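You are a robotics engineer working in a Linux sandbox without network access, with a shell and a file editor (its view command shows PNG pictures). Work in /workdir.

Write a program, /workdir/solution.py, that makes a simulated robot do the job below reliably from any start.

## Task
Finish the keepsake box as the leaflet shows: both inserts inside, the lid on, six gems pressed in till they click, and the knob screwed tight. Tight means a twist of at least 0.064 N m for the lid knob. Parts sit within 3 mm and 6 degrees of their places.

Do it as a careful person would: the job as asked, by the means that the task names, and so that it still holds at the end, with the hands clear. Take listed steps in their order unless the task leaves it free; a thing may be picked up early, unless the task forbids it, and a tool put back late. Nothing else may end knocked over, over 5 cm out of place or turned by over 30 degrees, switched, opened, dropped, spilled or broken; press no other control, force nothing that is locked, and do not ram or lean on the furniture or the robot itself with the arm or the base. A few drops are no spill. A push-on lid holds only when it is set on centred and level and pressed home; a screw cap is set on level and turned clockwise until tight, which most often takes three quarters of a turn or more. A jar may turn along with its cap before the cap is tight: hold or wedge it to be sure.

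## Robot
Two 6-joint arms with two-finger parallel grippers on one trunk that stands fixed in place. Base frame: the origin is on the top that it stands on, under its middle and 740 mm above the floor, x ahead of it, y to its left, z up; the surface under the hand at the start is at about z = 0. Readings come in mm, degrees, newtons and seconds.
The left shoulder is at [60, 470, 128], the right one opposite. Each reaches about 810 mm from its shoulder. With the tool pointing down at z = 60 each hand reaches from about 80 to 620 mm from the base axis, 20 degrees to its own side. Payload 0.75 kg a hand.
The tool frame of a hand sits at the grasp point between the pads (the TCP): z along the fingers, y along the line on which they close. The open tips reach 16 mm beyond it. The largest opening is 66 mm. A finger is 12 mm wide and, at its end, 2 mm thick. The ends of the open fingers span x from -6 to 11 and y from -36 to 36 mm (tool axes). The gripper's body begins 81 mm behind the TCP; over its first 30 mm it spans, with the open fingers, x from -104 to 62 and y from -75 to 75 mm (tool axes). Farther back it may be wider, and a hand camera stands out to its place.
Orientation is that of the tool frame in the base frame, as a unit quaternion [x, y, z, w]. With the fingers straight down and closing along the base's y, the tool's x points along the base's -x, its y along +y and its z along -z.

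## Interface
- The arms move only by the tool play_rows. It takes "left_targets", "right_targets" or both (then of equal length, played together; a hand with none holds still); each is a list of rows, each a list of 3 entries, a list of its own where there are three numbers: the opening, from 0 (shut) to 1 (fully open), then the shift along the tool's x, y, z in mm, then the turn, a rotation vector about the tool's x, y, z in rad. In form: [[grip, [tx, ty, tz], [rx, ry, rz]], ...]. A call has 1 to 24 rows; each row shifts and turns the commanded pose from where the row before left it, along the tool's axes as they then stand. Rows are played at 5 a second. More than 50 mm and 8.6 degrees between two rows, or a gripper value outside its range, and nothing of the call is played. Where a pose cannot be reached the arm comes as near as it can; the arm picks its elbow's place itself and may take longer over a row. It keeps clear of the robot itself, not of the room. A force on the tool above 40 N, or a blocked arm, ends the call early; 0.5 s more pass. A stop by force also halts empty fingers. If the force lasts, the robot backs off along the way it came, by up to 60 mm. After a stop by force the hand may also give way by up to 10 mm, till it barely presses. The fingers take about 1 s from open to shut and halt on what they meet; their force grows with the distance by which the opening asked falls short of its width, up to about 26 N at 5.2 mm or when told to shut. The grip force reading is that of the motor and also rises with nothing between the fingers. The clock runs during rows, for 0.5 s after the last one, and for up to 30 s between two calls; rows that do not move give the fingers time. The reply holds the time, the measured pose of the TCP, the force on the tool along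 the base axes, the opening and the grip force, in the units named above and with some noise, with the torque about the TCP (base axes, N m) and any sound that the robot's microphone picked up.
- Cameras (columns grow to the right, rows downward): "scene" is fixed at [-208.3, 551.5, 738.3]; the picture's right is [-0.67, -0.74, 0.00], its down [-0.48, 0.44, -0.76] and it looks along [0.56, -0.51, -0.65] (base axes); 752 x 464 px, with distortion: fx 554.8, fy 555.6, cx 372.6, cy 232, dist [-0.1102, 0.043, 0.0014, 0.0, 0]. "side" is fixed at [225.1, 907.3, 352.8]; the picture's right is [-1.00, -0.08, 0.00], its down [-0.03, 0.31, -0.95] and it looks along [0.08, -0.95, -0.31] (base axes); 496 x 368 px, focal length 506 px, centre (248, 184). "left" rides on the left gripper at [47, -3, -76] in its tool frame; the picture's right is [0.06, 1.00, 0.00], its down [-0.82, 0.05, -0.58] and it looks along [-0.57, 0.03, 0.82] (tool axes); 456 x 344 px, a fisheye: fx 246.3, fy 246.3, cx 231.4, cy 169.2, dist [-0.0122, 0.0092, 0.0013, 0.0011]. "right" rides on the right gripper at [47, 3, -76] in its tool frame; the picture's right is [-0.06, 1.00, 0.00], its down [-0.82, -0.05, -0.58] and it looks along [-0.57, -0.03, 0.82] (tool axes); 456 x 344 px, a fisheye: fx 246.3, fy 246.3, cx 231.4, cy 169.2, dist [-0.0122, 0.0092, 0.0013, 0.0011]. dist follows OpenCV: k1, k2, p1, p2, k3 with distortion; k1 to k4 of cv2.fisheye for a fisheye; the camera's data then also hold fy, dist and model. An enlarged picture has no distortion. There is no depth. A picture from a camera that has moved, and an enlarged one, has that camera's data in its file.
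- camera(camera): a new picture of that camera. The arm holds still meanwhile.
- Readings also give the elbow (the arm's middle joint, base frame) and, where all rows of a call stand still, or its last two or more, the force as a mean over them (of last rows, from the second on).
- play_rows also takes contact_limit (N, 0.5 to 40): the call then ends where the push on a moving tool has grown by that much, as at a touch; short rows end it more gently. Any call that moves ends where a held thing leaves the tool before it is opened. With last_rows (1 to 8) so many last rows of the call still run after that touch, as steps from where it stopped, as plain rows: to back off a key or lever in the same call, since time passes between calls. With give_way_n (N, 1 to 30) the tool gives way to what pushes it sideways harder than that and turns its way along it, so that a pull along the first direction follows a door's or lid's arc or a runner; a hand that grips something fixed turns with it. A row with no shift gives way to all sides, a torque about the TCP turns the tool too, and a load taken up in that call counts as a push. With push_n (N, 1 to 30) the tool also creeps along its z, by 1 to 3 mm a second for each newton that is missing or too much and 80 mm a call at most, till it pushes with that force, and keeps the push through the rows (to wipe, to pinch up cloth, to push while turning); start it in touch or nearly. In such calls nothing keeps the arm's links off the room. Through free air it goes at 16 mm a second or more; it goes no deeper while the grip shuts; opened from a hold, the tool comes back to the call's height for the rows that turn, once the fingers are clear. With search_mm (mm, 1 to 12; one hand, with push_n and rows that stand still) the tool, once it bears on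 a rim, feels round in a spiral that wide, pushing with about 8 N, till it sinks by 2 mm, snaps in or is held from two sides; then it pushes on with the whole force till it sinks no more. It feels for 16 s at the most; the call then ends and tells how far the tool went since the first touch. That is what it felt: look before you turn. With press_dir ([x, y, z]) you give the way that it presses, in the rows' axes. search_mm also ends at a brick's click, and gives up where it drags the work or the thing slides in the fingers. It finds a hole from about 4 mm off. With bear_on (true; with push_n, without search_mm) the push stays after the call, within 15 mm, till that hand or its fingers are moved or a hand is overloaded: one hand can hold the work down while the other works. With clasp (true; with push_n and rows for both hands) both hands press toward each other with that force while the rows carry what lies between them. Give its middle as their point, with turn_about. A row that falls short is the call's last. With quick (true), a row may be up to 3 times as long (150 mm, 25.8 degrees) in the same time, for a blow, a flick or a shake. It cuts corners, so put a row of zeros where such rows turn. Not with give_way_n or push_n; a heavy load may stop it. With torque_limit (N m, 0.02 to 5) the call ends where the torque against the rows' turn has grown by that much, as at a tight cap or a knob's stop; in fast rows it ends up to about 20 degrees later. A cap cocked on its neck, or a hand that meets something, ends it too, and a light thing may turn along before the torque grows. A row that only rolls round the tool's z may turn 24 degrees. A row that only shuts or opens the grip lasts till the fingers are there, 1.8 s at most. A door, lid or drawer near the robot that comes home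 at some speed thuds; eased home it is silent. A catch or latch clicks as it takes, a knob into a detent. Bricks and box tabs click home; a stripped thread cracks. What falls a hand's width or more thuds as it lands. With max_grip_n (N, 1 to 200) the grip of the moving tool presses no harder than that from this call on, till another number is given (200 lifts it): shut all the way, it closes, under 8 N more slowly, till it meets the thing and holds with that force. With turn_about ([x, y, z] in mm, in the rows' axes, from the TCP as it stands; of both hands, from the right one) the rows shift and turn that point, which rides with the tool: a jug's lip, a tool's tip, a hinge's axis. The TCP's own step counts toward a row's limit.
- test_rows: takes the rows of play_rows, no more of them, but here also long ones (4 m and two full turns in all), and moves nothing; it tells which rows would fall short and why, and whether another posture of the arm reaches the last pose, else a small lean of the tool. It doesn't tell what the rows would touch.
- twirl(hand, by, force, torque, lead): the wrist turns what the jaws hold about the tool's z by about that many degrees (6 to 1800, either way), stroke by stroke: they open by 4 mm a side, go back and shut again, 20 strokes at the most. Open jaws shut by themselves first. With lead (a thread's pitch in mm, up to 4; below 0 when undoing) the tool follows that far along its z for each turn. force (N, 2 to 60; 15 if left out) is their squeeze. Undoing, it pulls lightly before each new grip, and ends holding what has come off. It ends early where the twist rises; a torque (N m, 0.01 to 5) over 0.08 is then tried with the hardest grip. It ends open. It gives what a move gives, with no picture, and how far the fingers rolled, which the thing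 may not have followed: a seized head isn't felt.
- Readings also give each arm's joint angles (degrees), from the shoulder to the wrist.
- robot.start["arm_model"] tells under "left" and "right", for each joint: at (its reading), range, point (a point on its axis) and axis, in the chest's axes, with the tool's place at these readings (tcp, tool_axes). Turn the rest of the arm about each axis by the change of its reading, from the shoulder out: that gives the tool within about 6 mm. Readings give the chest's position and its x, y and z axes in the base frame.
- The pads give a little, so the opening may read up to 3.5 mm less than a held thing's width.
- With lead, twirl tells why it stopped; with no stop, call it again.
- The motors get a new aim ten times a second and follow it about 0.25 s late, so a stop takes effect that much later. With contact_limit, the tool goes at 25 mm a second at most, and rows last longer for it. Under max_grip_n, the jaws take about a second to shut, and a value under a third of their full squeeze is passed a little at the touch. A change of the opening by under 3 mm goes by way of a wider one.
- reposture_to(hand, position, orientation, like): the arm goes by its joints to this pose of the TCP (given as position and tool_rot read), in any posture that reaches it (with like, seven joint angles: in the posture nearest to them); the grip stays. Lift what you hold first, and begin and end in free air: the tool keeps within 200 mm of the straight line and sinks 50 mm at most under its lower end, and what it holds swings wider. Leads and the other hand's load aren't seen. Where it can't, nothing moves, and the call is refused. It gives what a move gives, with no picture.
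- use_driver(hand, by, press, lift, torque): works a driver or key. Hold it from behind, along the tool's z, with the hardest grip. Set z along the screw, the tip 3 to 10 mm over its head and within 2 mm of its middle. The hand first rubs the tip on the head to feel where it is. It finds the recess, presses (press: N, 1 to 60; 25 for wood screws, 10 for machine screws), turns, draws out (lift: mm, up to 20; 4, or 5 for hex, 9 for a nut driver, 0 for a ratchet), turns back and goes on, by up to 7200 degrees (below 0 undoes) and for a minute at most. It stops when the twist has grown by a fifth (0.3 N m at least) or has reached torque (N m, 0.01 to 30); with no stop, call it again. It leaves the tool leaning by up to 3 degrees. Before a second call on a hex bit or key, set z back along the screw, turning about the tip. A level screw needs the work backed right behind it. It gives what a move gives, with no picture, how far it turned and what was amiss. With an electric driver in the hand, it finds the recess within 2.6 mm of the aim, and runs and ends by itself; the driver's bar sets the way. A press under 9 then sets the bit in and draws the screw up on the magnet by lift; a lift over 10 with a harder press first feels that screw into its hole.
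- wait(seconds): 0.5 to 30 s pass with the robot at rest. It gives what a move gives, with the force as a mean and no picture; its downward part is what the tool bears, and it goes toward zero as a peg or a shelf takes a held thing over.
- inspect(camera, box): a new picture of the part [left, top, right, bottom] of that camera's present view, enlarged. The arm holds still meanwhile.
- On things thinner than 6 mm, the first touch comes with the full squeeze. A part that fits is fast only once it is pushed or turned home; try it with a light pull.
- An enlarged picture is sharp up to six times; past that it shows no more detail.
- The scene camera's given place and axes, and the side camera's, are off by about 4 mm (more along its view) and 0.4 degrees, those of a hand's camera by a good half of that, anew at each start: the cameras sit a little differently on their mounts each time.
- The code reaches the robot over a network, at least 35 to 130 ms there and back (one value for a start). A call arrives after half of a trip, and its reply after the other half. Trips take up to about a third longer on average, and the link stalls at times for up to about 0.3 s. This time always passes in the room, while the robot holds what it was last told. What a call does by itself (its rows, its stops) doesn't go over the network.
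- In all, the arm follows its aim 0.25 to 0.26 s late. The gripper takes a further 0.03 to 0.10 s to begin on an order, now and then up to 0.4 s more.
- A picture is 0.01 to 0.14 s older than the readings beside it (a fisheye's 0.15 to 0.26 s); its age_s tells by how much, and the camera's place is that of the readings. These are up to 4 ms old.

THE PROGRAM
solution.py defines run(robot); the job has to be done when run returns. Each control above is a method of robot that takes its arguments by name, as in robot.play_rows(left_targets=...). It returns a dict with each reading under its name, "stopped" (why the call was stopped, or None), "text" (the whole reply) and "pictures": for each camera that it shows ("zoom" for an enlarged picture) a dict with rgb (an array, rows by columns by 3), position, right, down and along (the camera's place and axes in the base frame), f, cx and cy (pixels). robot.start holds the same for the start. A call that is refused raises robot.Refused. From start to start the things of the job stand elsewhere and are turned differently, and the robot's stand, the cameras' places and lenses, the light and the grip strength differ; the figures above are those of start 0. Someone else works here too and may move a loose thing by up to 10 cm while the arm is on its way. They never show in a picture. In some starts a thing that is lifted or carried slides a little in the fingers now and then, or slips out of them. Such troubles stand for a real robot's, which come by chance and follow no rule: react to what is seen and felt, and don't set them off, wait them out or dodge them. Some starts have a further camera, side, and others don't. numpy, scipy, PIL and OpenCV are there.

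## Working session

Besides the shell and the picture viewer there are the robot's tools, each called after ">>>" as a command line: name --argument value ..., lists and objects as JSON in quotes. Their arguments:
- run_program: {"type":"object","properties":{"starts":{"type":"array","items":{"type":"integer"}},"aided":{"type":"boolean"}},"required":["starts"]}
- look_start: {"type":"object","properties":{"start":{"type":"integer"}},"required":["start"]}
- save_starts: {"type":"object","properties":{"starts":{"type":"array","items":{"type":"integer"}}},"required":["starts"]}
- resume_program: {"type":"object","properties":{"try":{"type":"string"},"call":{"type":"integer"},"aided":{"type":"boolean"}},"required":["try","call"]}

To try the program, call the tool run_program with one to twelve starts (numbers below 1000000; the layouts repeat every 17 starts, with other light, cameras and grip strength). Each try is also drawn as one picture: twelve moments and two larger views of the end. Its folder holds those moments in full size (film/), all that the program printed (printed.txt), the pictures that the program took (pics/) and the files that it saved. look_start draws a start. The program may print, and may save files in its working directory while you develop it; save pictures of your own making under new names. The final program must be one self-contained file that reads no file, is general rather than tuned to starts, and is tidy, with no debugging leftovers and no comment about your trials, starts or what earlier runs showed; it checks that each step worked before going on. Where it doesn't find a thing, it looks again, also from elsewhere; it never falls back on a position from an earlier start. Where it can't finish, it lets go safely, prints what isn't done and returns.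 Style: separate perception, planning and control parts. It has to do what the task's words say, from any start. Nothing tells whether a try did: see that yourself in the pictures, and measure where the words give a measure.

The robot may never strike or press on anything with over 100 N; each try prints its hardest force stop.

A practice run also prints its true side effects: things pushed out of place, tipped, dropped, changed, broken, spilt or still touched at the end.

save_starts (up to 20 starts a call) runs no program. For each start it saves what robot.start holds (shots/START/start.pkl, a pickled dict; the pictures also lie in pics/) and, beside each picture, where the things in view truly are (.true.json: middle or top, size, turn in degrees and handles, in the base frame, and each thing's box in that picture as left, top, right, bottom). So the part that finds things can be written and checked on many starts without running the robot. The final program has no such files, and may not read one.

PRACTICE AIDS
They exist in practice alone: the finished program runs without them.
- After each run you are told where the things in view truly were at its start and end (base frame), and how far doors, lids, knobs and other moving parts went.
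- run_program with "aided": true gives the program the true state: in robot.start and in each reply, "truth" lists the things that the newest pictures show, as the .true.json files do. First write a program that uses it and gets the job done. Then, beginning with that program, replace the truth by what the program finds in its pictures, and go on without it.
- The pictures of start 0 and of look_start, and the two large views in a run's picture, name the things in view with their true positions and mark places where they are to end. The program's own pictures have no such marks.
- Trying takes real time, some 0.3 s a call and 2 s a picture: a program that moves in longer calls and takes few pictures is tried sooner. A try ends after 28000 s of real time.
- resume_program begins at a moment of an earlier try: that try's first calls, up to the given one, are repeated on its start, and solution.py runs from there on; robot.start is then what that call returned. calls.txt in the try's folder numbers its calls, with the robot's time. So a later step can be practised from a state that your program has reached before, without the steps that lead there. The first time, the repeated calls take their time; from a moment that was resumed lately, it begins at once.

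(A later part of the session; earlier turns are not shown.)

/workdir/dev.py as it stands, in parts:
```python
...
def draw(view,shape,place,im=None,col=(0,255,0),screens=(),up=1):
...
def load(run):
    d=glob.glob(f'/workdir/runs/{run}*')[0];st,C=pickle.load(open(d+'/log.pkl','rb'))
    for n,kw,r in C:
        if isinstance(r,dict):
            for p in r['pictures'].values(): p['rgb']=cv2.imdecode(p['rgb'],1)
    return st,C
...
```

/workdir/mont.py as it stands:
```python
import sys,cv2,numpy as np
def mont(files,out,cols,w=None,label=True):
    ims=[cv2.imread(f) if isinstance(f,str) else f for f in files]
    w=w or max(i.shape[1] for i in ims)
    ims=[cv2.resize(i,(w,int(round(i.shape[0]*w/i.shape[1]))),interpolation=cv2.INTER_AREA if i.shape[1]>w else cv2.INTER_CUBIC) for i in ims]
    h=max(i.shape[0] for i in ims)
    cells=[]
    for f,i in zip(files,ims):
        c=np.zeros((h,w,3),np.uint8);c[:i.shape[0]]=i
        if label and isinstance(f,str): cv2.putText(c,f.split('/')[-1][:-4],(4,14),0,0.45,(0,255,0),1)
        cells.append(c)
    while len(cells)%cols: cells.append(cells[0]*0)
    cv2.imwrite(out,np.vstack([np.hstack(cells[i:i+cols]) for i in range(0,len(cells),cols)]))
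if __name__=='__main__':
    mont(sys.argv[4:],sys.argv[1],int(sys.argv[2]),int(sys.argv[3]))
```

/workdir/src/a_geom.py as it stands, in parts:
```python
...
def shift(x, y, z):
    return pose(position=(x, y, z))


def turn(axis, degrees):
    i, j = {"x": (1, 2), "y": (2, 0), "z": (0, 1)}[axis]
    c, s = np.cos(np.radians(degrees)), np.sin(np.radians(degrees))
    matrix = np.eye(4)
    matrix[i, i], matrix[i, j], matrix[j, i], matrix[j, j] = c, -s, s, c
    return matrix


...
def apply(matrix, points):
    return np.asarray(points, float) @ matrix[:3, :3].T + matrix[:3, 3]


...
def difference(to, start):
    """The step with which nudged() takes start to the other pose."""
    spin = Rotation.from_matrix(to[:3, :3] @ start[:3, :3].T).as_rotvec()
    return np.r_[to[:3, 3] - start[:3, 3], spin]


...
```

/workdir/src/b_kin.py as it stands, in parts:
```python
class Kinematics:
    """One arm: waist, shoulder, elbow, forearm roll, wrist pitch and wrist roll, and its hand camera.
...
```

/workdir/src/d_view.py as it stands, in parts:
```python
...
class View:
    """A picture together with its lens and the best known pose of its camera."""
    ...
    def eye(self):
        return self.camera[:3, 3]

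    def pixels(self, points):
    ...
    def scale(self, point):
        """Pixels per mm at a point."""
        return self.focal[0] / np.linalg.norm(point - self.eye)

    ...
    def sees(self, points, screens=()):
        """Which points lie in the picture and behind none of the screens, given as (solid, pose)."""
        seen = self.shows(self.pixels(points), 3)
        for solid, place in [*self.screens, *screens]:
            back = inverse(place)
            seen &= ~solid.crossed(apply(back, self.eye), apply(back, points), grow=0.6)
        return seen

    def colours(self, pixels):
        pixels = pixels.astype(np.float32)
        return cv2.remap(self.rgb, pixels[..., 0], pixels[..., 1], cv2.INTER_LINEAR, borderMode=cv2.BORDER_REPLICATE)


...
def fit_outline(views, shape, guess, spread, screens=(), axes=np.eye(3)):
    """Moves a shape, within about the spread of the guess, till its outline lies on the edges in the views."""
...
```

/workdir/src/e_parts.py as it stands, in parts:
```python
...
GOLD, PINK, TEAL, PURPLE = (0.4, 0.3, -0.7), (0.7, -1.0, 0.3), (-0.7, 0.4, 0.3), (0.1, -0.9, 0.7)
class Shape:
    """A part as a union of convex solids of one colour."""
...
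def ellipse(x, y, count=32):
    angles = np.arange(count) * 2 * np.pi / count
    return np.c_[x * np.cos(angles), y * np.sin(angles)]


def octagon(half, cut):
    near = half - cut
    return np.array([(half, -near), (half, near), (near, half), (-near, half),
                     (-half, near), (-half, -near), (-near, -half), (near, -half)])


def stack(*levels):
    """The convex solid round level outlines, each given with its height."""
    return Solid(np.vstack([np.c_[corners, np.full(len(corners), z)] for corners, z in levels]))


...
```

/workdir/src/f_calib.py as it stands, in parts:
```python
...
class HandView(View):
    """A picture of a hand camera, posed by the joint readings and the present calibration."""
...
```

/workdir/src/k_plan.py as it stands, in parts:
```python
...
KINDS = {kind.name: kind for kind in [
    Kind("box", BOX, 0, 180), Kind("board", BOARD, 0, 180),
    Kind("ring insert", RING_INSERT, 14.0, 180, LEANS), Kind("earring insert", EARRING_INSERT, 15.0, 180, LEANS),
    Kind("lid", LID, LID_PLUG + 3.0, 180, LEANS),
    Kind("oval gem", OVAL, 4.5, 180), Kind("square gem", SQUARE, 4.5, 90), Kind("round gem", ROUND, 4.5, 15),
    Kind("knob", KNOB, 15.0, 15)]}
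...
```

```bash
cd /workdir; cat e7.py; for s in 40 42 43 45 48 50; do echo == $s; cat runs/016_start$s/notes.txt; done
```

```text
def run(robot):
    from types import SimpleNamespace as NS
    arms=[Arm(robot,'left'),Arm(robot,'right')]
    T={}
    def see(r):
        for t in r['truth']: T.setdefault(t['name'],{})[tuple(t['centre'])]=t
    see(robot.start)
    def down(p,yaw=0,tilt=0): return shift(*p)@turn('z',yaw)@turn('y',180+tilt)
    def park(a): a.travel(down([230,400 if a.side=='left' else -400,220]))
    park(arms[1]);V=[]
    for a,s in zip(arms,(1,-1)):
        W=[]
        for p,yaw,tilt in [((190,240*s,290),0,8),((320,240*s,290),0,0),((450,250*s,250),0,0),((340,130*s,220),-90*s,0),((300,200*s,220),90*s,0)]:
            a.travel(down(p,yaw,tilt));W.append(a.look());see(a.reply)
        calibrate_mount(a.model,W);V+=W;park(a)
    def truth_place(t): return shift(*t['centre'][:2],t['foot_top_z'][0])@turn('z',t['yaw'])
    first=lambda n:list(T[n].values())[0]
    box=Thing(KINDS['box'],truth_place(first('keepsake box')));board=Thing(KINDS['board'],shift(0,0,8)@truth_place(first('keepsake box project board')))
    B0=box.place.copy()
    calibrate_joints(V,[board],20,3);calibrate_joints(V,[board],10,2)
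    box.place=fit_outline(V,BOX,box.place,[6,6,.01,.01,.01,2]).place
    calibrate_joints(V,[board,box],6,1.5);calibrate_joints(V,[board,box],3,1)
    note('cal',arms[0].model.offsets,arms[1].model.offsets,difference(box.place,B0))
    off=shift(*(box.place-B0)[:3,3]);things=[]
    for n,ts in T.items():
        k=n.replace('keepsake box lid','lid').replace('lid knob','knob').replace('yellow ','').replace('red ','')
        if k in KINDS:
            for t in ts.values():
                th=Thing(KINDS[k],off@truth_place(t)@turn('z',90 if 'oval' in k else 0));th.name=n;things.append(th)
    def d6(a,b): d=difference(a,b);d[3:]=np.degrees(d[3:]);return d
    def refit(th,views,spread,screens=(),axes=np.eye(3),tag=''):
        f=fit_outline(views,th.shape,th.place,spread,screens,axes);note('fit',tag,th.kind.name,f.support,f.count,d6(f.place,th.place));th.place=f.place;return f
    def rep(a,tag):
        r=a.reply;note(tag,'z %.1f w %.1f gf %.1f'%(a.tool[2,3],a.width,r[a.side+'_grip_force']),np.array(r[a.side+'_wrist_force']),r['stopped'],[l for l in r['text'].split('\n') if not l.startswith(('left','right','chest','time'))])
    cur=[None]
    def press(a,levels,tag):
        base=a.aim.copy();T0=a.tool
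        for F in levels:
            to=base+a.bearing(F);a.play([a.aim+(to-a.aim)*k/3 for k in(1,2,3,3,3)]);r=a.reply
            note(tag,F,d6(a.tool,T0),np.array(r[a.side+'_wrist_force']),r['stopped'],[l for l in r['text'].split('\n') if not l.startswith(('left_','right_','chest','time','left j','right j'))])
            if r['stopped']: return
        a.play([a.aim+(base-a.aim)*k/4 for k in(1,2,3,4,4)])
    def tip_press(a,part,top,levels):
        T=a.tool;p=apply(part.place,[0,0,top]);g=shift(*p)@pose(T[:3,:3])@inverse(TIPS)
        a.move(shift(0,0,25)@g);a.grip(3);a.poise(g,12,1.2);a.lower(shift(0,0,-3)@g);note('touch',d6(a.tool,g));press(a,levels,'tip');a.move(shift(0,0,40)@g);a.grip(66);a.look(part.points,25)
    def pick(a,part,g):
        if cur[0] not in(None,a): park(cur[0])
        cur[0]=a
        a.opening=g.opening
        a.travel(shift(0,0,45)@part.place@g.hold)
        views=[a.look(part.points)];refit(part,views,[4,4,2,.7,.7,5],tag='far')
        a.poise(part.place@g.hold,18,1.5)
        views.append(a.look(part.points,6));refit(part,views,[1.5,1.5,2,.7,.7,2],tag='near')
        goal=part.place@g.hold
        note('miss',a.miss(goal))
        if np.linalg.norm(a.miss(goal))>1.2: a.poise(goal,18,1.0)
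        for k in range(3):
            a.lower(goal);e=d6(a.tool,goal);note('lowered',e,'lag',a.aim-a.q)
            if abs(e[2])<1: break
            a.lower(shift(0,0,14)@goal)
        hold=inverse(part.place)@a.tool
        a.grip(0);rep(a,'gripped')
        a.move(shift(0,0,40)@a.model.tool(a.aim),pace=15)
        part.place=a.tool@inverse(hold)
        v=a.look(part.points,6);refit(part,[v],[1.5,1,1,1,2,1.5],axes=a.tool,tag='hand')
        hold=inverse(part.place)@a.tool;note('hold',d6(hold,g.hold),a.width)
        return hold
    def fit_on(part,base,seat,others,enter):
        scr=[t.screen for t in things+[box] if t is not part]
        plan=plan_fitting(arms,part,base.place@seat,scr,[t.screen for t in others])
        if plan is None:
            import time;t0=time.process_time()
            plan=plan_shifting(arms,part,base.place@seat,scr,[t.screen for t in others],board)
            if plan is None: note('no plan',part.name);return None
            a=plan.arm;note('===== relay',part.name,a.side,plan.grasp.lean,plan.place[:3,3],time.process_time()-t0)
            hold=pick(a,part,plan.grasp);g=plan.place@hold
            a.travel(shift(0,0,20)@g);a.lower(shift(0,0,-4)@g);note('put',d6(a.tool,g));part.place=a.tool@inverse(hold)
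            a.grip(plan.grasp.opening);a.move(shift(0,0,40)@g)
            plan=plan_fitting(arms,part,base.place@seat,scr,[t.screen for t in others])
        a=plan.arm;seat=inverse(base.place)@plan.place
        note('=====',part.name,a.side,plan.grasp.lean,plan.cost)
        hold=pick(a,part,plan.grasp)
        goal=lambda:base.place@shift(0,0,enter)@seat@hold
        views=[]
        def look(tag,spread):
            part.place=a.tool@inverse(hold)
            views.append(a.look(base.points if not part.kind.small else apply(base.place@seat,[[-40,-30,0],[40,30,0],[-40,30,0],[40,-30,20]])))
            views[-1].screens=views[-1].screens+[part.screen]
            refit(base,views[-1:] if part.kind.small else views,spread,tag=tag)
        if not part.kind.small:
            a.travel(shift(0,0,45)@goal()@shift(-30,0,0)@shift(0,62*np.sign(goal()[:3,1]@(a.model.shoulder-goal()[:3,3])),0));look('aside',[4,4,2,.5,.5,1])
            a.move(shift(0,0,45)@goal())
        else:
            a.travel(shift(0,0,25)@goal());look('far',[4,4,2,.5,.5,1])
        a.poise(goal(),15,0.8);look('near',[1.5,1.5,1,.5,.5,.5])
        note('miss',a.miss(goal()))
        if np.linalg.norm(a.miss(goal()))>0.7: a.poise(goal(),15,0.6);note('miss',a.miss(goal()))
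        a.lower(goal());note('at entry',d6(a.tool,goal()));rep(a,'entry')
        return a,goal(),plan.grasp
    def leave(a,g,part,place):
        a.grip(g.width+6);rep(a,'opened');a.move(shift(0,0,50)@a.tool,pace=15);a.grip(66);part.place=place;a.look(part.points,25)
    named=lambda n:[t for t in things if t.name==n]
    for n,x in(('ring insert',-51),('earring insert',51)):
        part=named(n)[0];r=fit_on(part,box,shift(x,0,5),[],35)
        if r:
            a,goal,g=r
            a.lower(shift(0,0,-17)@goal,6);note('down',d6(a.tool,goal));rep(a,'down')
            if a.tool[2,3]>goal[2,3]-5:
                a.push(8,search_mm=5,press_dir=list(-a.tool[2,:3]));note('searched',d6(a.tool,goal));rep(a,'search')
            leave(a,g,part,box.place@shift(x,0,5))
    lid=named('keepsake box lid')[0];r=fit_on(lid,box,shift(1.5,1.5,40-LID_PLUG),[],LID_PLUG)
    a,goal,g=r
    a.lower(shift(0,0,-10)@goal,5);note('down',d6(a.tool,goal));rep(a,'down');a.look()
    
    if a.tool[2,3]>goal[2,3]-2.5:
        a.push(12,search_mm=5);note('searched',d6(a.tool,goal));rep(a,'search');a.push(1);note('relieved',d6(a.tool,goal));rep(a,'relief')
    press(a,[8,16,24],'lid')
    leave(a,g,lid,box.place@shift(0,0,40-LID_PLUG))
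    refit(lid,[a.look()],[3,3,3,1,1,1]);placed=[]
    KINDS['square gem'].tips=6.0
    for cut in('oval','square','round'):
        for part,end in zip(sorted(named(cut+' gem'),key=lambda t:-t.place[1,3]),(-1,1)):
            seat=shift(end*BEZEL_AT[cut],0,LID_TOP)@turn('z',90)
            r=fit_on(part,lid,seat,placed,BEZEL_HEIGHT)
            if not r: continue
            a,goal,g=r
            a.lower(shift(0,0,-7)@goal,4);note('down',d6(a.tool,goal));rep(a,'down');a.look(apply(lid.place@seat,part.kind.hull.vertices))
            press(a,[10,20,30] if end<0 else [6],'inhand');a.look(apply(lid.place@seat,part.kind.hull.vertices))
            a.grip(g.width+6);part.place=lid.place@seat;tip_press(a,part,13,[6,12,18,24,30]);placed.append(part)
    part=named('lid knob')[0];r=fit_on(part,lid,shift(0,0,LID_TOP),placed,9)
    if r:
        a,goal,g=r
        a.lower(shift(0,0,-10)@goal,4);note('down',d6(a.tool,goal));rep(a,'down');a.look(apply(lid.place@shift(0,0,LID_TOP),part.kind.hull.vertices))
        a.note(robot.twirl(hand=a.side,by=1500,force=15,torque=0.075,lead=0.8));a.aim=a.q.copy();note('twirled',d6(a.tool,goal));rep(a,'twirl')
        leave(a,g,part,lid.place@shift(0,0,LID_TOP))
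    park(cur[0])
== 40
24 cal [-0.05  0.25 -0.58  0.6   2.15  0.17] [-0.57 -0.25 -0.33  1.84  1.19 -0.53] [-5.99  2.95  0.   -0.   -0.    0.  ]
26 top square gem 22 0.34 [ 32.04 -18.15 140.81  -1.65  55.7   17.08]
30 low square gem 9 1.56 [ -29.5     6.6   132.61   29.54   77.3  -151.44]
33 top round gem 22 0.92 [  51.04  -16.43  137.65   -2.35   57.2  -143.35]
36 low round gem 10 0.87 [ -10.51    6.03  130.88   31.85   77.58 -148.34]
39 top square gem 23 0.82 [  46.12    8.94  108.05   -2.11   61.43 -148.54]
42 low square gem 10 1.01 [   1.34   -9.3   150.18   65.3    47.22 -125.3 ]
45 top oval gem 22 0.92 [  84.87   -6.28  129.57   -2.89   55.61 -124.37]
48 low oval gem 9 0.91 [  35.88   16.29  116.36   31.4    80.11 -144.59]
51 top round gem 22 0.79 [ 56.39  22.92  87.27  -2.12  68.7  -33.35]
54 low round gem 9 1.19 [  26.83   45.81   62.02   34.83   97.86 -125.84]
57 top lid knob 20 0.96 [  76.69   13.04  100.97   -2.75   65.17 -117.93]
60 low lid knob 8 0.84 [  33.2     2.53  133.12   54.64   56.77 -124.75]
64 top oval gem 5 3.94 [82.63 49.98 42.22 -2.64 87.11 97.58]
68 low oval gem 2 3.26 [  58.14   21.47  109.21   60.49   43.34 -107.08]
== 42
24 cal [-1.1   1.1  -1.49  3.3   0.19  1.28] [ 0.31  0.84 -1.35 -2.69  0.61  2.46] [ 0.42 -0.25  0.    0.   -0.   -0.  ]
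26 top round gem 23 0.34 [ 29.22   2.02 117.79   3.44  58.96  11.83]
29 low round gem 14 1.19 [ 75.49  17.61 113.51 -35.76  77.91 136.73]
32 top round gem 22 0.78 [ 55.38 -13.2  133.1    2.49  58.77 127.93]
35 low round gem 11 0.86 [112.84   6.67 129.68 -32.79  77.8  144.21]
38 top square gem 23 0.92 [ 32.12  13.98  99.1    3.28  65.89 134.13]
41 low square gem 14 0.70 [ 69.39  25.98  97.2  -37.81  81.12 127.32]
44 top oval gem 22 0.66 [ 43.7   12.8  101.02   2.62  65.21 116.11]
47 low oval gem 12 0.85 [ 86.34   1.98 135.45 -55.9   56.2  124.33]
50 top lid knob 23 1.07 [ 48.18  34.56  63.93   2.54  80.61 120.54]
54 low lid knob 7 2.05 [  16.8    37.88   74.41   46.79   82.87 -117.68]
57 top oval gem 22 0.66 [ 53.89  31.04  71.56   2.48  76.55 -68.36]
60 low oval gem 8 1.82 [  21.17   29.93   90.45   49.45   74.28 -120.71]
64 top square gem 22 0.52 [-67.86   9.99 105.52  -2.5   63.99 -10.67]
67 low square gem 4 1.27 [-112.95   -2.57  142.61   58.17   54.26 -129.32]
== 43
24 cal [-0.32 -0.03 -0.63  1.18  1.82  5.52] [-0.2  -0.19 -0.11  0.94  0.55 -0.93] [-1.93  4.14  0.   -0.   -0.   -0.01]
26 top oval gem 22 0.31 [ 23.81 -16.62 138.92  -0.3   56.46   9.49]
30 low oval gem 10 1.37 [ -40.58    5.76  135.31   33.63   75.05 -150.05]
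33 top square gem 22 0.99 [  19.32   31.9    72.87   -0.27   74.46 -144.86]
36 low square gem 8 0.70 [ -13.36   36.13   82.65   44.02   78.7  -118.96]
39 top square gem 23 1.06 [  57.87   -8.41  128.35   -1.08   58.77 -106.07]
42 low square gem 11 0.92 [  -1.52    4.92  132.19   38.31   74.08 -142.99]
45 top round gem 22 0.84 [  71.82   -6.25  127.95   -1.31   57.05 -137.02]
48 low round gem 9 1.22 [   6.57   -1.46  143.35   44.04   67.17 -142.16]
51 top oval gem 23 0.87 [  58.52   11.37  103.62   -1.12   64.07 -135.25]
54 low oval gem 10 0.72 [  14.95   15.15  116.36   45.41   70.29 -129.77]
57 top lid knob 22 0.78 [  56.38   21.9    85.91   -0.85   71.12 -122.44]
60 low lid knob 9 0.65 [  19.28   22.61  102.05   45.59   72.66 -121.9 ]
60 no vantage top round gem
63 low round gem 4 0.44 [  21.78   23.87  101.71   56.7    50.83 -104.07]
== 45
24 cal [-0.06  0.31 -0.99  0.57  0.56  2.58] [-0.53 -0.08 -0.2   1.88 -1.25 -0.92] [ 2.73  3.99 -0.    0.   -0.    0.  ]
26 top round gem 23 0.39 [ -3.54  -6.51 129.22  -0.6   58.25  11.49]
30 low round gem 12 1.30 [ -60.29    7.04  132.96   38.48   74.17 -143.61]
33 top oval gem 22 0.98 [  10.51   27.17   81.42   -1.25   72.11 -138.61]
36 low oval gem 11 0.69 [ -23.73   28.5    96.46   45.81   73.59 -120.87]
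39 top lid knob 22 1.05 [  66.3    -8.73  129.72   -2.69   59.76 -112.67]
42 low lid knob 8 1.02 [  25.88   23.32  102.35   25.24   92.02 -147.55]
45 top square gem 23 0.84 [  59.46   -3.37  123.46   -2.65   60.46 -134.28]
48 low square gem 8 0.89 [  17.95   23.52  102.08   29.67   89.46 -142.48]
51 top oval gem 22 0.68 [ 37.3   20.93  89.84  -1.68  69.91 -96.94]
54 low oval gem 10 0.92 [  -0.82   14.59  117.32   51.54   64.   -122.41]
57 top round gem 22 0.82 [  34.55   27.73   78.68   -1.77   74.56 -114.22]
60 low round gem 6 0.64 [   1.24   32.02   87.54   42.71   80.03 -119.93]
60 no vantage top square gem
63 low square gem 2 2.03 [  21.87   24.61  100.28   55.15   52.89 -103.58]
== 48
24 cal [-1.11  0.58 -1.1   6.74  2.73 -0.51] [ 0.    0.28 -0.62  2.23 -1.02  0.11] [-0.27 11.07  0.    0.    0.    0.01]
26 top round gem 23 0.37 [ 15.56   9.03 109.36  -1.18  62.14  14.97]
29 low round gem 14 1.12 [ 56.85  20.83 107.62 -42.04  79.45 135.05]
32 top square gem 18 1.48 [ 48.1  -24.76 145.34  -1.99  59.62 152.91]
35 low square gem 7 1.40 [111.33   7.1  130.57 -29.61  82.26 155.3 ]
38 top oval gem 22 0.85 [ 42.31  -0.49 119.33  -1.94  61.4  146.73]
41 low oval gem 11 0.79 [ 94.73   4.28 132.36 -48.23  70.61 136.72]
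44 top lid knob 23 0.71 [ 58.05  -4.35 121.83  -2.44  62.72 132.66]
47 low lid knob 11 1.25 [112.37   2.51 132.77 -46.31  73.23 137.12]
50 top square gem 22 1.33 [ 42.54  40.17  56.21  -2.13  84.67 131.95]
54 low square gem 7 1.82 [  13.79   47.58   58.21   40.92   91.26 -112.63]
54 no vantage top oval gem
57 low oval gem 5 2.07 [  23.71   13.8   117.94   66.33   37.86 -104.6 ]
60 top round gem 19 0.98 [ 76.34  26.98  80.88  -2.67  72.89 -58.56]
63 low round gem 6 0.92 [  41.1    22.17  105.6    47.85   67.77 -121.41]
== 50
24 cal [ 0.27 -0.24 -0.35 -1.14 -1.84 -0.61] [-1.79 -0.39 -0.26  4.18 -0.14  1.11] [ 5.68  0.2  -0.   -0.   -0.   -0.  ]
26 top round gem 22 0.36 [ 23.05   8.63 110.81  -3.25  60.58  20.4 ]
29 low round gem 14 1.10 [ 67.9   15.95 117.59 -48.07  72.18 134.33]
32 top round gem 23 0.69 [ 31.52   7.28 112.38  -3.45  60.29 133.3 ]
35 low round gem 14 0.74 [ 78.24  11.34 125.24 -51.6   68.04 134.16]
38 top oval gem 22 0.87 [ 35.49  28.9   79.55  -3.74  71.79 122.44]
41 low oval gem 8 1.16 [ 66.02   7.96 131.22 -75.1   42.73 119.4 ]
44 top lid knob 18 1.30 [ 38.14  39.51  58.95  -3.94  81.48 140.1 ]
48 low lid knob 8 1.77 [ 57.41   6.55 130.53 -84.47  28.4  109.14]
51 top square gem 19 0.97 [ 78.22  24.92  83.94  -4.97  71.19 105.73]
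55 low square gem 7 1.61 [  43.87   10.68  123.89   56.1    53.03 -120.9 ]
55 no vantage top square gem
58 low square gem 3 2.18 [  29.75   24.67  101.18   55.34   46.93 -102.74]
62 top oval gem 23 1.54 [-59.81  18.17  94.84   1.24  68.71 -59.25]
66 low oval gem 5 2.01 [-25.71  -2.46 142.67 -70.42  44.51 122.11]
```

```bash
cd /workdir; cat >> dev.py <<'EOF'
S16=[40,42,43,45,48,50]
def run16(s):
    st,C=load(f'016_start{s}');OUT,cal,truths,off=pickle.load(open(f'/workdir/runs/016_start{s}/out.pkl','rb'))
    M={side:Kinematics(st,side) for side in('left','right')}
    for k,m in M.items(): m.offsets,m.mount=cal[k]
    V=[]
    for tag,n,side,q,w,t in OUT:
        v=HandView(list(C[n-1][2]['pictures'].values())[0],M[side],q,w);v.tag=tag;v.t=t;v.side=side;V.append(v)
    return st,C,M,V,truths,off
def bgr(v,g=.8): return np.ascontiguousarray((255*(v.rgb[:,:,::-1]/255.)**g).astype(np.uint8))
EOF
cat > t29.py <<'EOF'
from dev import *
ims=[]
for s in S16:
    st,C,M,V,truths,off=run16(s)
    for v in V:
        if v.t is not None and 'gem' in v.t['name']:
            t=v.t
            if v.tag=='low': print(s,{k:(np.round(x,1).tolist() if not isinstance(x,(str,dict)) else x) for k,x in t.items() if k not in('box','handles')})
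EOF
python3 t29.py | cut -c1-250
```

```text
40 {'name': 'square gem', 'centre': [244.0, -359.0, 6.0], 'size': [16.0, 16.0, 13.0], 'yaw': -11.0, 'tilt': 0, 'foot_top_z': [0.0, 13.0]}
40 {'name': 'round gem', 'centre': [218.0, -298.0, 14.0], 'size': [15.0, 15.0, 13.0], 'yaw': 164.0, 'tilt': 0, 'foot_top_z': [8.0, 21.0]}
40 {'name': 'square gem', 'centre': [333.0, -208.0, 14.0], 'size': [16.0, 16.0, 13.0], 'yaw': -147.0, 'tilt': 0, 'foot_top_z': [8.0, 21.0]}
40 {'name': 'oval gem', 'centre': [99.0, -198.0, 6.0], 'size': [16.0, 27.0, 13.0], 'yaw': 47.0, 'tilt': 0, 'foot_top_z': [0.0, 13.0]}
40 {'name': 'round gem', 'centre': [316.0, -103.0, 14.0], 'size': [15.0, 15.0, 13.0], 'yaw': -60.0, 'tilt': 0, 'foot_top_z': [8.0, 21.0]}
40 {'name': 'oval gem', 'centre': [140.0, 91.0, 8.0], 'size': [16.0, 27.0, 13.0], 'yaw': -105.0, 'tilt': 90, 'foot_top_z': [-2.0, 18.0]}
42 {'name': 'round gem', 'centre': [351.0, -299.0, 6.0], 'size': [15.0, 15.0, 13.0], 'yaw': -11.0, 'tilt': 180, 'foot_top_z': [0.0, 13.0]}
42 {'name': 'round gem', 'centre': [208.0, -258.0, 14.0], 'size': [15.0, 15.0, 13.0], 'yaw': 72.0, 'tilt': 0, 'foot_top_z': [8.0, 21.0]}
42 {'name': 'square gem', 'centre': [409.0, -250.0, 14.0], 'size': [16.0, 16.0, 13.0], 'yaw': -13.0, 'tilt': 0, 'foot_top_z': [8.0, 21.0]}
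42 {'name': 'oval gem', 'centre': [354.0, -190.0, 14.0], 'size': [16.0, 27.0, 13.0], 'yaw': -77.0, 'tilt': 0, 'foot_top_z': [8.0, 21.0]}
42 {'name': 'oval gem', 'centre': [351.0, -62.0, 14.0], 'size': [16.0, 27.0, 13.0], 'yaw': -154.0, 'tilt': 0, 'foot_top_z': [8.0, 21.0]}
42 {'name': 'square gem', 'centre': [197.0, 107.0, 14.0], 'size': [16.0, 16.0, 13.0], 'yaw': -179.0, 'tilt': 0, 'foot_top_z': [8.0, 21.0]}
43 {'name': 'oval gem', 'centre': [268.0, -379.0, 12.0], 'size': [16.0, 27.0, 13.0], 'yaw': 15.0, 'tilt': 32, 'foot_top_z': [-2.0, 25.0]}
43 {'name': 'square gem', 'centre': [531.0, -314.0, 6.0], 'size': [16.0, 16.0, 13.0], 'yaw': -137.0, 'tilt': 180, 'foot_top_z': [0.0, 13.0]}
43 {'name': 'square gem', 'centre': [208.0, -247.0, 14.0], 'size': [16.0, 16.0, 13.0], 'yaw': 27.0, 'tilt': 0, 'foot_top_z': [8.0, 21.0]}
43 {'name': 'round gem', 'centre': [153.0, -212.0, 6.0], 'size': [15.0, 15.0, 13.0], 'yaw': 106.0, 'tilt': 0, 'foot_top_z': [0.0, 13.0]}
43 {'name': 'oval gem', 'centre': [268.0, -149.0, 14.0], 'size': [16.0, 27.0, 13.0], 'yaw': -122.0, 'tilt': 0, 'foot_top_z': [8.0, 21.0]}
43 {'name': 'round gem', 'centre': [447.0, -43.0, 14.0], 'size': [15.0, 15.0, 13.0], 'yaw': 52.0, 'tilt': 0, 'foot_top_z': [8.0, 21.0]}
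45 {'name': 'round gem', 'centre': [332.0, -490.0, 6.0], 'size': [15.0, 15.0, 13.0], 'yaw': -28.0, 'tilt': 0, 'foot_top_z': [0.0, 13.0]}
45 {'name': 'oval gem', 'centre': [526.0, -394.0, 6.0], 'size': [16.0, 27.0, 13.0], 'yaw': 155.0, 'tilt': 180, 'foot_top_z': [0.0, 13.0]}
45 {'name': 'square gem', 'centre': [219.0, -218.0, 14.0], 'size': [16.0, 16.0, 13.0], 'yaw': -106.0, 'tilt': 0, 'foot_top_z': [8.0, 21.0]}
45 {'name': 'oval gem', 'centre': [411.0, -211.0, 14.0], 'size': [16.0, 27.0, 13.0], 'yaw': -35.0, 'tilt': 0, 'foot_top_z': [8.0, 21.0]}
45 {'name': 'round gem', 'centre': [455.0, -208.0, 14.0], 'size': [15.0, 15.0, 13.0], 'yaw': -33.0, 'tilt': 0, 'foot_top_z': [8.0, 21.0]}
45 {'name': 'square gem', 'centre': [449.0, -45.0, 14.0], 'size': [16.0, 16.0, 13.0], 'yaw': 26.0, 'tilt': 0, 'foot_top_z': [8.0, 21.0]}
48 {'name': 'round gem', 'centre': [416.0, -382.0, 6.0], 'size': [15.0, 15.0, 13.0], 'yaw': 117.0, 'tilt': 0, 'foot_top_z': [0.0, 13.0]}
48 {'name': 'square gem', 'centre': [189.0, -337.0, 6.0], 'size': [16.0, 16.0, 13.0], 'yaw': -107.0, 'tilt': 0, 'foot_top_z': [0.0, 13.0]}
48 {'name': 'oval gem', 'centre': [301.0, -261.0, 14.0], 'size': [16.0, 27.0, 13.0], 'yaw': -79.0, 'tilt': 0, 'foot_top_z': [8.0, 21.0]}
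48 {'name': 'square gem', 'centre': [458.0, -116.0, 14.0], 'size': [16.0, 16.0, 13.0], 'yaw': -133.0, 'tilt': 0, 'foot_top_z': [8.0, 21.0]}
48 {'name': 'oval gem', 'centre': [455.0, -72.0, 14.0], 'size': [16.0, 27.0, 13.0], 'yaw': 64.0, 'tilt': 0, 'foot_top_z': [8.0, 21.0]}
48 {'name': 'round gem', 'centre': [174.0, -22.0, 6.0], 'size': [15.0, 15.0, 13.0], 'yaw': 103.0, 'tilt': 180, 'foot_top_z': [0.0, 13.0]}
50 {'name': 'round gem', 'centre': [392.0, -335.0, 6.0], 'size': [15.0, 15.0, 13.0], 'yaw': -48.0, 'tilt': 0, 'foot_top_z': [0.0, 13.0]}
50 {'name': 'round gem', 'centre': [367.0, -291.0, 6.0], 'size': [15.0, 15.0, 13.0], 'yaw': 180.0, 'tilt': 0, 'foot_top_z': [0.0, 13.0]}
50 {'name': 'oval gem', 'centre': [457.0, -202.0, 11.0], 'size': [16.0, 27.0, 13.0], 'yaw': -123.0, 'tilt': 31, 'foot_top_z': [-2.0, 25.0]}
50 {'name': 'square gem', 'centre': [162.0, -16.0, 14.0], 'size': [16.0, 16.0, 13.0], 'yaw': -39.0, 'tilt': 0, 'foot_top_z': [8.0, 21.0]}
50 {'name': 'square gem', 'centre': [428.0, 1.0, 14.0], 'size': [16.0, 16.0, 13.0], 'yaw': 113.0, 'tilt': 0, 'foot_top_z': [8.0, 21.0]}
50 {'name': 'oval gem', 'centre': [265.0, 97.0, 14.0], 'size': [16.0, 27.0, 13.0], 'yaw': 17.0, 'tilt': 0, 'foot_top_z': [8.0, 21.0]}
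```

```bash
cd /workdir; cat > t29.py <<'EOF'
from dev import *
ims=[]
for s in S16:
    st,C,M,V,truths,off=run16(s)
    for v in V:
        if v.t is not None and 'gem' in v.t['name'] and v.t['tilt']!=0:
            im=cv2.resize(bgr(v),(240,240));cv2.putText(im,f"{s} {v.t['tilt']} {v.tag}",(4,16),0,.55,(0,255,0),2);ims.append(im)
for s in (42,45):
    st,C,M,V,truths,off=run16(s)
    for v in V:
        if v.t is not None and 'gem' in v.t['name'] and v.t['tilt']==0 and v.tag=='low':
            im=cv2.resize(bgr(v),(240,240));cv2.putText(im,f"{s} {v.t['tilt']} {v.tag}",(4,16),0,.55,(0,255,0),2);ims.append(im)
mont(ims,'v/a.png',6,200)
EOF
rm -f v/a.png; python3 t29.py
```

```text
(no output)
```

View /workdir/v/a.png

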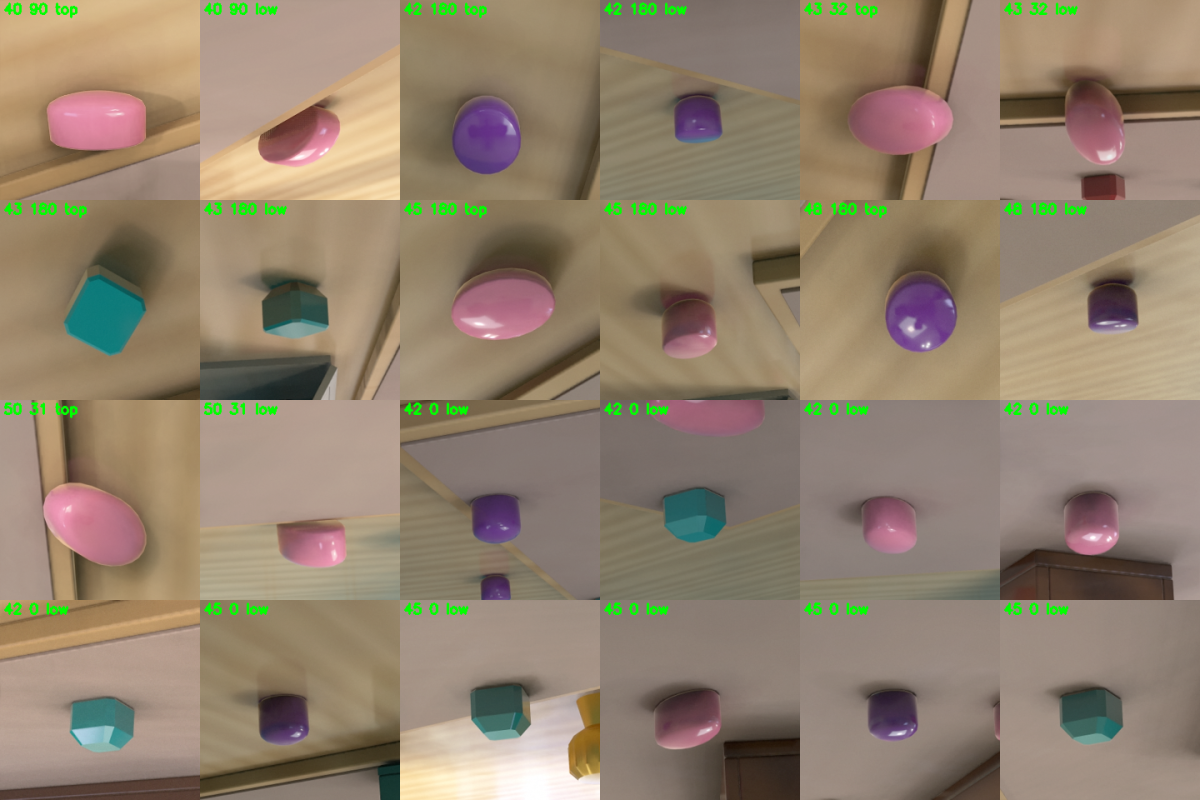

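```bash
cd /workdir; cat > t30.py <<'EOF'
from dev import *
ims=[]
def truth_place(t): return shift(*t['centre'][:2],t['foot_top_z'][0])@turn('z',t['yaw']+(90 if 'oval' in t['name'] else 0))
FL=shift(0,0,13)@turn('x',180)
for s in S16:
    st,C,M,V,truths,off=run16(s)
    for v in V:
        if v.t is not None and 'gem' in v.t['name'] and v.tag=='low' and v.t['tilt'] in(0,180):
            k=KINDS[v.t['name']];P=off@truth_place(v.t);r=[]
            for F in (np.eye(4),FL):
                f=fit_outline([v],k.shape,P@F,[4,4,4,.5,.5,4]);r.append(f)
            print(s,v.t['name'],v.t['tilt'],np.array([f.support for f in r]),[f.count for f in r],'px/mm %.1f'%v.scale(P[:3,3]),difference(r[0].place,P)[:3], 'BAD' if (r[0].support>r[1].support)!=(v.t['tilt']==0) else '')
            if v.t['tilt'] or len(ims)%2 :
                im=draw(v,k.shape,r[1 if v.t['tilt'] else 0].place,bgr(v));c=v.pixels(apply(r[0].place,[0,0,6.5]))[0].astype(int);h=int(14*v.scale(P[:3,3]))
                ims.append(cv2.resize(np.pad(im,((200,200),(200,200),(0,0)))[c[1]-h+200:c[1]+h+200,c[0]-h+200:c[0]+h+200][::-1,::-1],(300,300)))
mont(ims,'v/a.png',4,300)
EOF
rm -f v/a.png; python3 t30.py
```

```text
40 square gem 0 [0.73 0.41] [150, 152] px/mm 7.4 [ 3.19  4.27 -0.63] 
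40 round gem 0 [0.8 0.6] [126, 128] px/mm 7.4 [2.89 1.23 0.92] 
40 square gem 0 [0.9  0.59] [148, 152] px/mm 7.4 [7.25 7.85 2.77] 
40 oval gem 0 [0.73 0.56] [148, 151] px/mm 7.3 [0.9  1.05 1.88] 
40 round gem 0 [0.8  0.54] [124, 126] px/mm 7.3 [-2.73  0.81  1.17] 
42 round gem 180 [0.5  0.93] [120, 121] px/mm 7.2 [ 4.03 -6.74  3.31] 
42 round gem 0 [0.81 0.61] [124, 125] px/mm 7.4 [ 3.82 -3.67  3.26] 
42 square gem 0 [0.83 0.41] [143, 150] px/mm 7.3 [  8.68 -12.74  -1.39] 
42 oval gem 0 [0.71 0.6 ] [138, 140] px/mm 7.3 [ 6.72 -4.48  4.17] 
42 oval gem 0 [0.64 0.44] [144, 144] px/mm 7.4 [ 5.69 -3.14  7.59] 
42 square gem 0 [0.85 0.44] [147, 153] px/mm 7.4 [10.29 -6.02  2.99] 
43 square gem 180 [0.52 0.6 ] [157, 155] px/mm 7.5 [ 2.54 -2.37  1.92] 
43 square gem 0 [0.8 0.5] [141, 144] px/mm 7.4 [-2.98  6.93 -3.07] 
43 round gem 0 [0.8  0.59] [125, 127] px/mm 7.4 [-0.06  2.45 -0.97] 
43 oval gem 0 [0.6  0.53] [150, 152] px/mm 7.4 [0.87 1.05 0.59] 
43 round gem 0 [0.75 0.59] [124, 126] px/mm 7.3 [2.39 3.57 1.51] 
45 round gem 0 [0.82 0.59] [126, 127] px/mm 7.5 [ 6.94 -0.48  3.89] 
45 oval gem 180 [0.49 0.73] [140, 144] px/mm 7.5 [4.71 1.09 6.47] 
45 square gem 0 [0.76 0.41] [143, 146] px/mm 7.3 [-5.59  4.17  0.16] 
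45 oval gem 0 [0.56 0.45] [154, 156] px/mm 7.4 [4.29 0.27 4.48] 
45 round gem 0 [0.76 0.6 ] [125, 127] px/mm 7.4 [2.17 3.41 3.02] 
45 square gem 0 [0.82 0.41] [145, 151] px/mm 7.3 [3.34 7.6  1.46] 
48 round gem 0 [0.79 0.6 ] [121, 124] px/mm 7.3 [ 5.36 -4.47 -1.83] 
48 square gem 0 [0.83 0.38] [141, 146] px/mm 7.3 [ 7.63 -9.01 -4.57] 
48 oval gem 0 [0.78 0.61] [148, 151] px/mm 7.3 [ 1.61 -2.71 -1.49] 
48 square gem 0 [0.85 0.46] [147, 150] px/mm 7.4 [-3.46  4.55 -2.1 ] 
48 oval gem 0 [0.77 0.51] [179, 183] px/mm 7.3 [3.37 0.07 1.74] 
48 round gem 180 [0.59 0.91] [125, 128] px/mm 7.3 [-2.87 -1.5   2.25] 
50 round gem 0 [0.85 0.59] [124, 125] px/mm 7.3 [ 1.82 -0.19  2.55] 
50 round gem 0 [0.82 0.62] [123, 125] px/mm 7.3 [3.02 0.44 1.71] 
50 square gem 0 [0. 0.] [150, 152] px/mm 7.3 [0. 0. 0.] BAD
50 square gem 0 [0.84 0.38] [144, 150] px/mm 7.3 [-2.23 10.34 -0.46] 
50 oval gem 0 [0.65 0.61] [141, 143] px/mm 7.4 [ 2.9  -5.98  4.17] 
```

View /workdir/v/a.png

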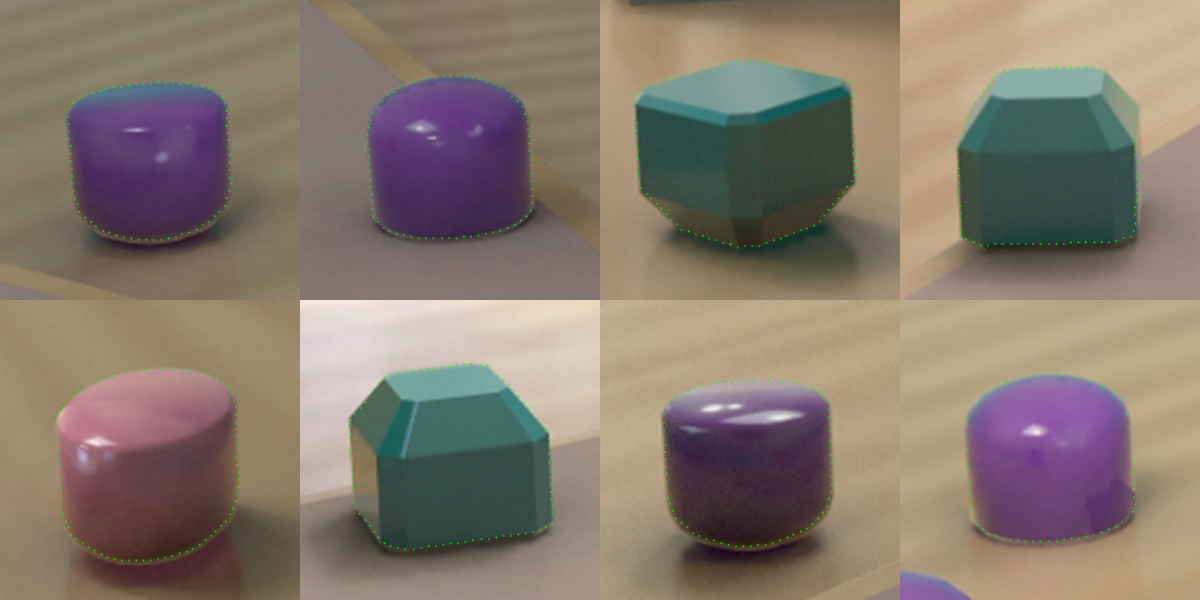

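```bash
cd /workdir; cat > t31.py <<'EOF'
from dev import *
from scipy.optimize import minimize
def truth_place(t): return shift(*t['centre'][:2],t['foot_top_z'][0])@turn('z',t['yaw']+(90 if 'oval' in t['name'] else 0))
FL=shift(0,0,13)@turn('x',180)
D={}
for s in S16:
    st,C,M,V,truths,off=run16(s)
    for v in V:
        if v.t is not None and 'gem' in v.t['name'] and v.tag=='low' and v.t['tilt'] in(0,180):
            k=KINDS[v.t['name']];P=off@truth_place(v.t)@(FL if v.t['tilt'] else np.eye(4))
            f=fit_outline([v],k.shape,P,[4,4,4,.5,.5,4])
            if f.support>.3: D.setdefault(k.name,[]).append((v,f.place))
def dome2(x,y,wall,top,pw,ch):
    crown=[(ellipse(x*np.cos(t)**pw,y*np.cos(t)**pw),wall+(top-wall)*np.sin(t)) for t in np.radians([0,15,30,45,60,75,88])]
    return stack((ellipse(x-ch,y-ch),0),(ellipse(x,y),ch+1e-3),*crown)
def sq(h,c,wall,th,tc,ch,top): return stack((octagon(h-ch,c-.586*ch),0),(octagon(h,c),ch),(octagon(h,c),wall),(octagon(th,tc),top))
mk={'oval gem':(lambda p:Shape([dome2(*p)],PINK),[13.5,8,8.5,13,1,.5]),'round gem':(lambda p:Shape([dome2(p[0],*p)],PURPLE),[7.5,8.5,13,1,.5]),'square gem':(lambda p:Shape([sq(*p)],TEAL),[8,1.9,8.5,5.1,1.4,.6,13])}
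for name,(f,p) in mk.items():
    p=np.array(p,float)
    def score(p): return np.mean([fit_outline([v],f(p),P,[.6,.6,.6,.3,.3,3]).support for v,P in D[name]])
    best=score(p);print(name,best)
    for st in(.4,.2):
      for i in range(len(p)):
        for sg in(1,-1):
            while True:
                q=p.copy();q[i]+=sg*st*(.4 if abs(p[i]-1)<.35 and 'square' not in name else 1)
                if q.min()<=0: break
                sc=score(q)
                if sc>best+.002: best,p=sc,q
                else: break
      print(name,best,p,flush=True)
EOF
time python3 t31.py
```

```text
oval gem 0.6872237505143622
oval gem 0.6983516432499983 [13.5  8.   8.9 12.6  1.   0.5]
oval gem 0.6983516432499983 [13.5  8.   8.9 12.6  1.   0.5]
round gem 0.8258439340091542
round gem 0.8391509997879739 [ 7.5   8.9  13.    1.16  0.5 ]
round gem 0.8391509997879739 [ 7.5   8.9  13.    1.16  0.5 ]
square gem 0.7778237986667427
square gem 0.8190997667336393 [ 8.   1.9  8.9  5.1  1.4  0.2 13. ]
square gem 0.82214373744187 [ 8.   1.9  8.7  5.1  1.4  0.2 13. ]
real	0m9.072s
user	0m13.506s
sys	0m0.259s
```

```bash
cd /workdir; cat > t32.py <<'EOF'
from dev import *
ims=[]
def truth_place(t): return shift(*t['centre'][:2],t['foot_top_z'][0])@turn('z',t['yaw']+(90 if 'oval' in t['name'] else 0))
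FL=shift(0,0,13)@turn('x',180)
for s in S16:
    st,C,M,V,truths,off=run16(s)
    for v in V:
        if v.t is not None and 'oval' in v.t['name'] and v.tag=='low' and v.t['tilt'] in(0,180):
            k=KINDS[v.t['name']];P=off@truth_place(v.t);r=[]
            for F in (np.eye(4),FL):
                f=fit_outline([v],k.shape,P@F,[4,4,4,.5,.5,4]);r.append(f)
            im=draw(v,k.shape,r[1].place,draw(v,k.shape,r[0].place,bgr(v)),col=(0,0,255));c=v.pixels(apply(r[0].place,[0,0,6.5]))[0].astype(int);h=int(16*v.scale(P[:3,3]))
            im=cv2.resize(np.pad(im,((200,200),(200,200),(0,0)))[c[1]-h+200:c[1]+h+200,c[0]-h+200:c[0]+h+200][::-1,::-1],(300,300));cv2.putText(im,'%.2f %.2f'%(r[0].support,r[1].support),(4,20),0,.6,(0,255,0),2);ims.append(im)
mont(ims,'v/a.png',5,260)
EOF
rm -f v/a.png; python3 t32.py
```

```text
(no output)
```

View /workdir/v/a.png

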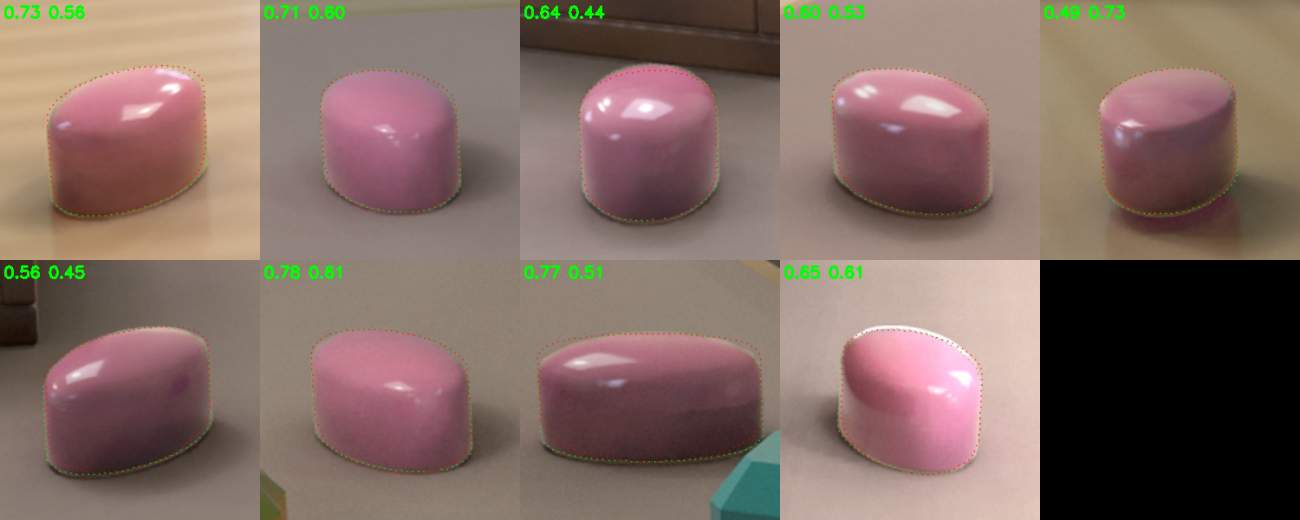

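```bash
cd /workdir
cat > t33.py <<'EOF'
from dev import *
ims=[]
xs,ys=np.arange(720,-50,-2.5),np.arange(640,-640,-2.5)
G=np.stack(np.meshgrid(xs,ys,indexing='ij'),-1).reshape(-1,2)
for s in (45,48):
  st,C,M,V,truths,off=run16(s)
  S=[]
  for v in V:
    if v.tag!='survey': continue
    P=np.c_[G,np.full(len(G),12.)];ok=v.sees(P).reshape(len(xs),-1)
    c=v.colours(v.pixels(P).reshape(len(xs),-1,2));c[~ok]=np.nan;S.append(c)
  ims.append(np.nan_to_num(np.nanmedian(S,0))[:,:,::-1].astype(np.uint8))
  ims.append(cv2.resize(bgr(View(C[23][2]['pictures']['scene']),1),(512,308)))
mont(ims,'v/a.png',2,640)
st,C=load('016_start50')
last=None
for i,(n,kw,r) in enumerate(C):
    for t in r.get('truth',[]):
        if t['name']=='square gem' and t['centre'][0]<300 and t['centre']!=last: last=t['centre'];print(i+1,last,r['time'],r['right_position'])
print([ (i+1,C[i][2]['right_position']) for i in range(45,56)])
EOF
rm -f v/a.png; python3 t33.py 2>&1 | grep -v Warn
```

```text
  ims.append(np.nan_to_num(np.nanmedian(S,0))[:,:,::-1].astype(np.uint8))
1 [162.0, -16.0, 14.0] 4.0 [229.5, -399.8, 220.0]
50 [221.0, -77.0, 14.0] 136.1 [170.6, -19.0, 79.0]
Traceback (most recent call last):
  File "/workdir/t33.py", line 20, in <module>
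    print([ (i+1,C[i][2]['right_position']) for i in range(45,56)])
                 ~~~~~~~^^^^^^^^^^^^^^^^^^
KeyError: 'right_position'
```

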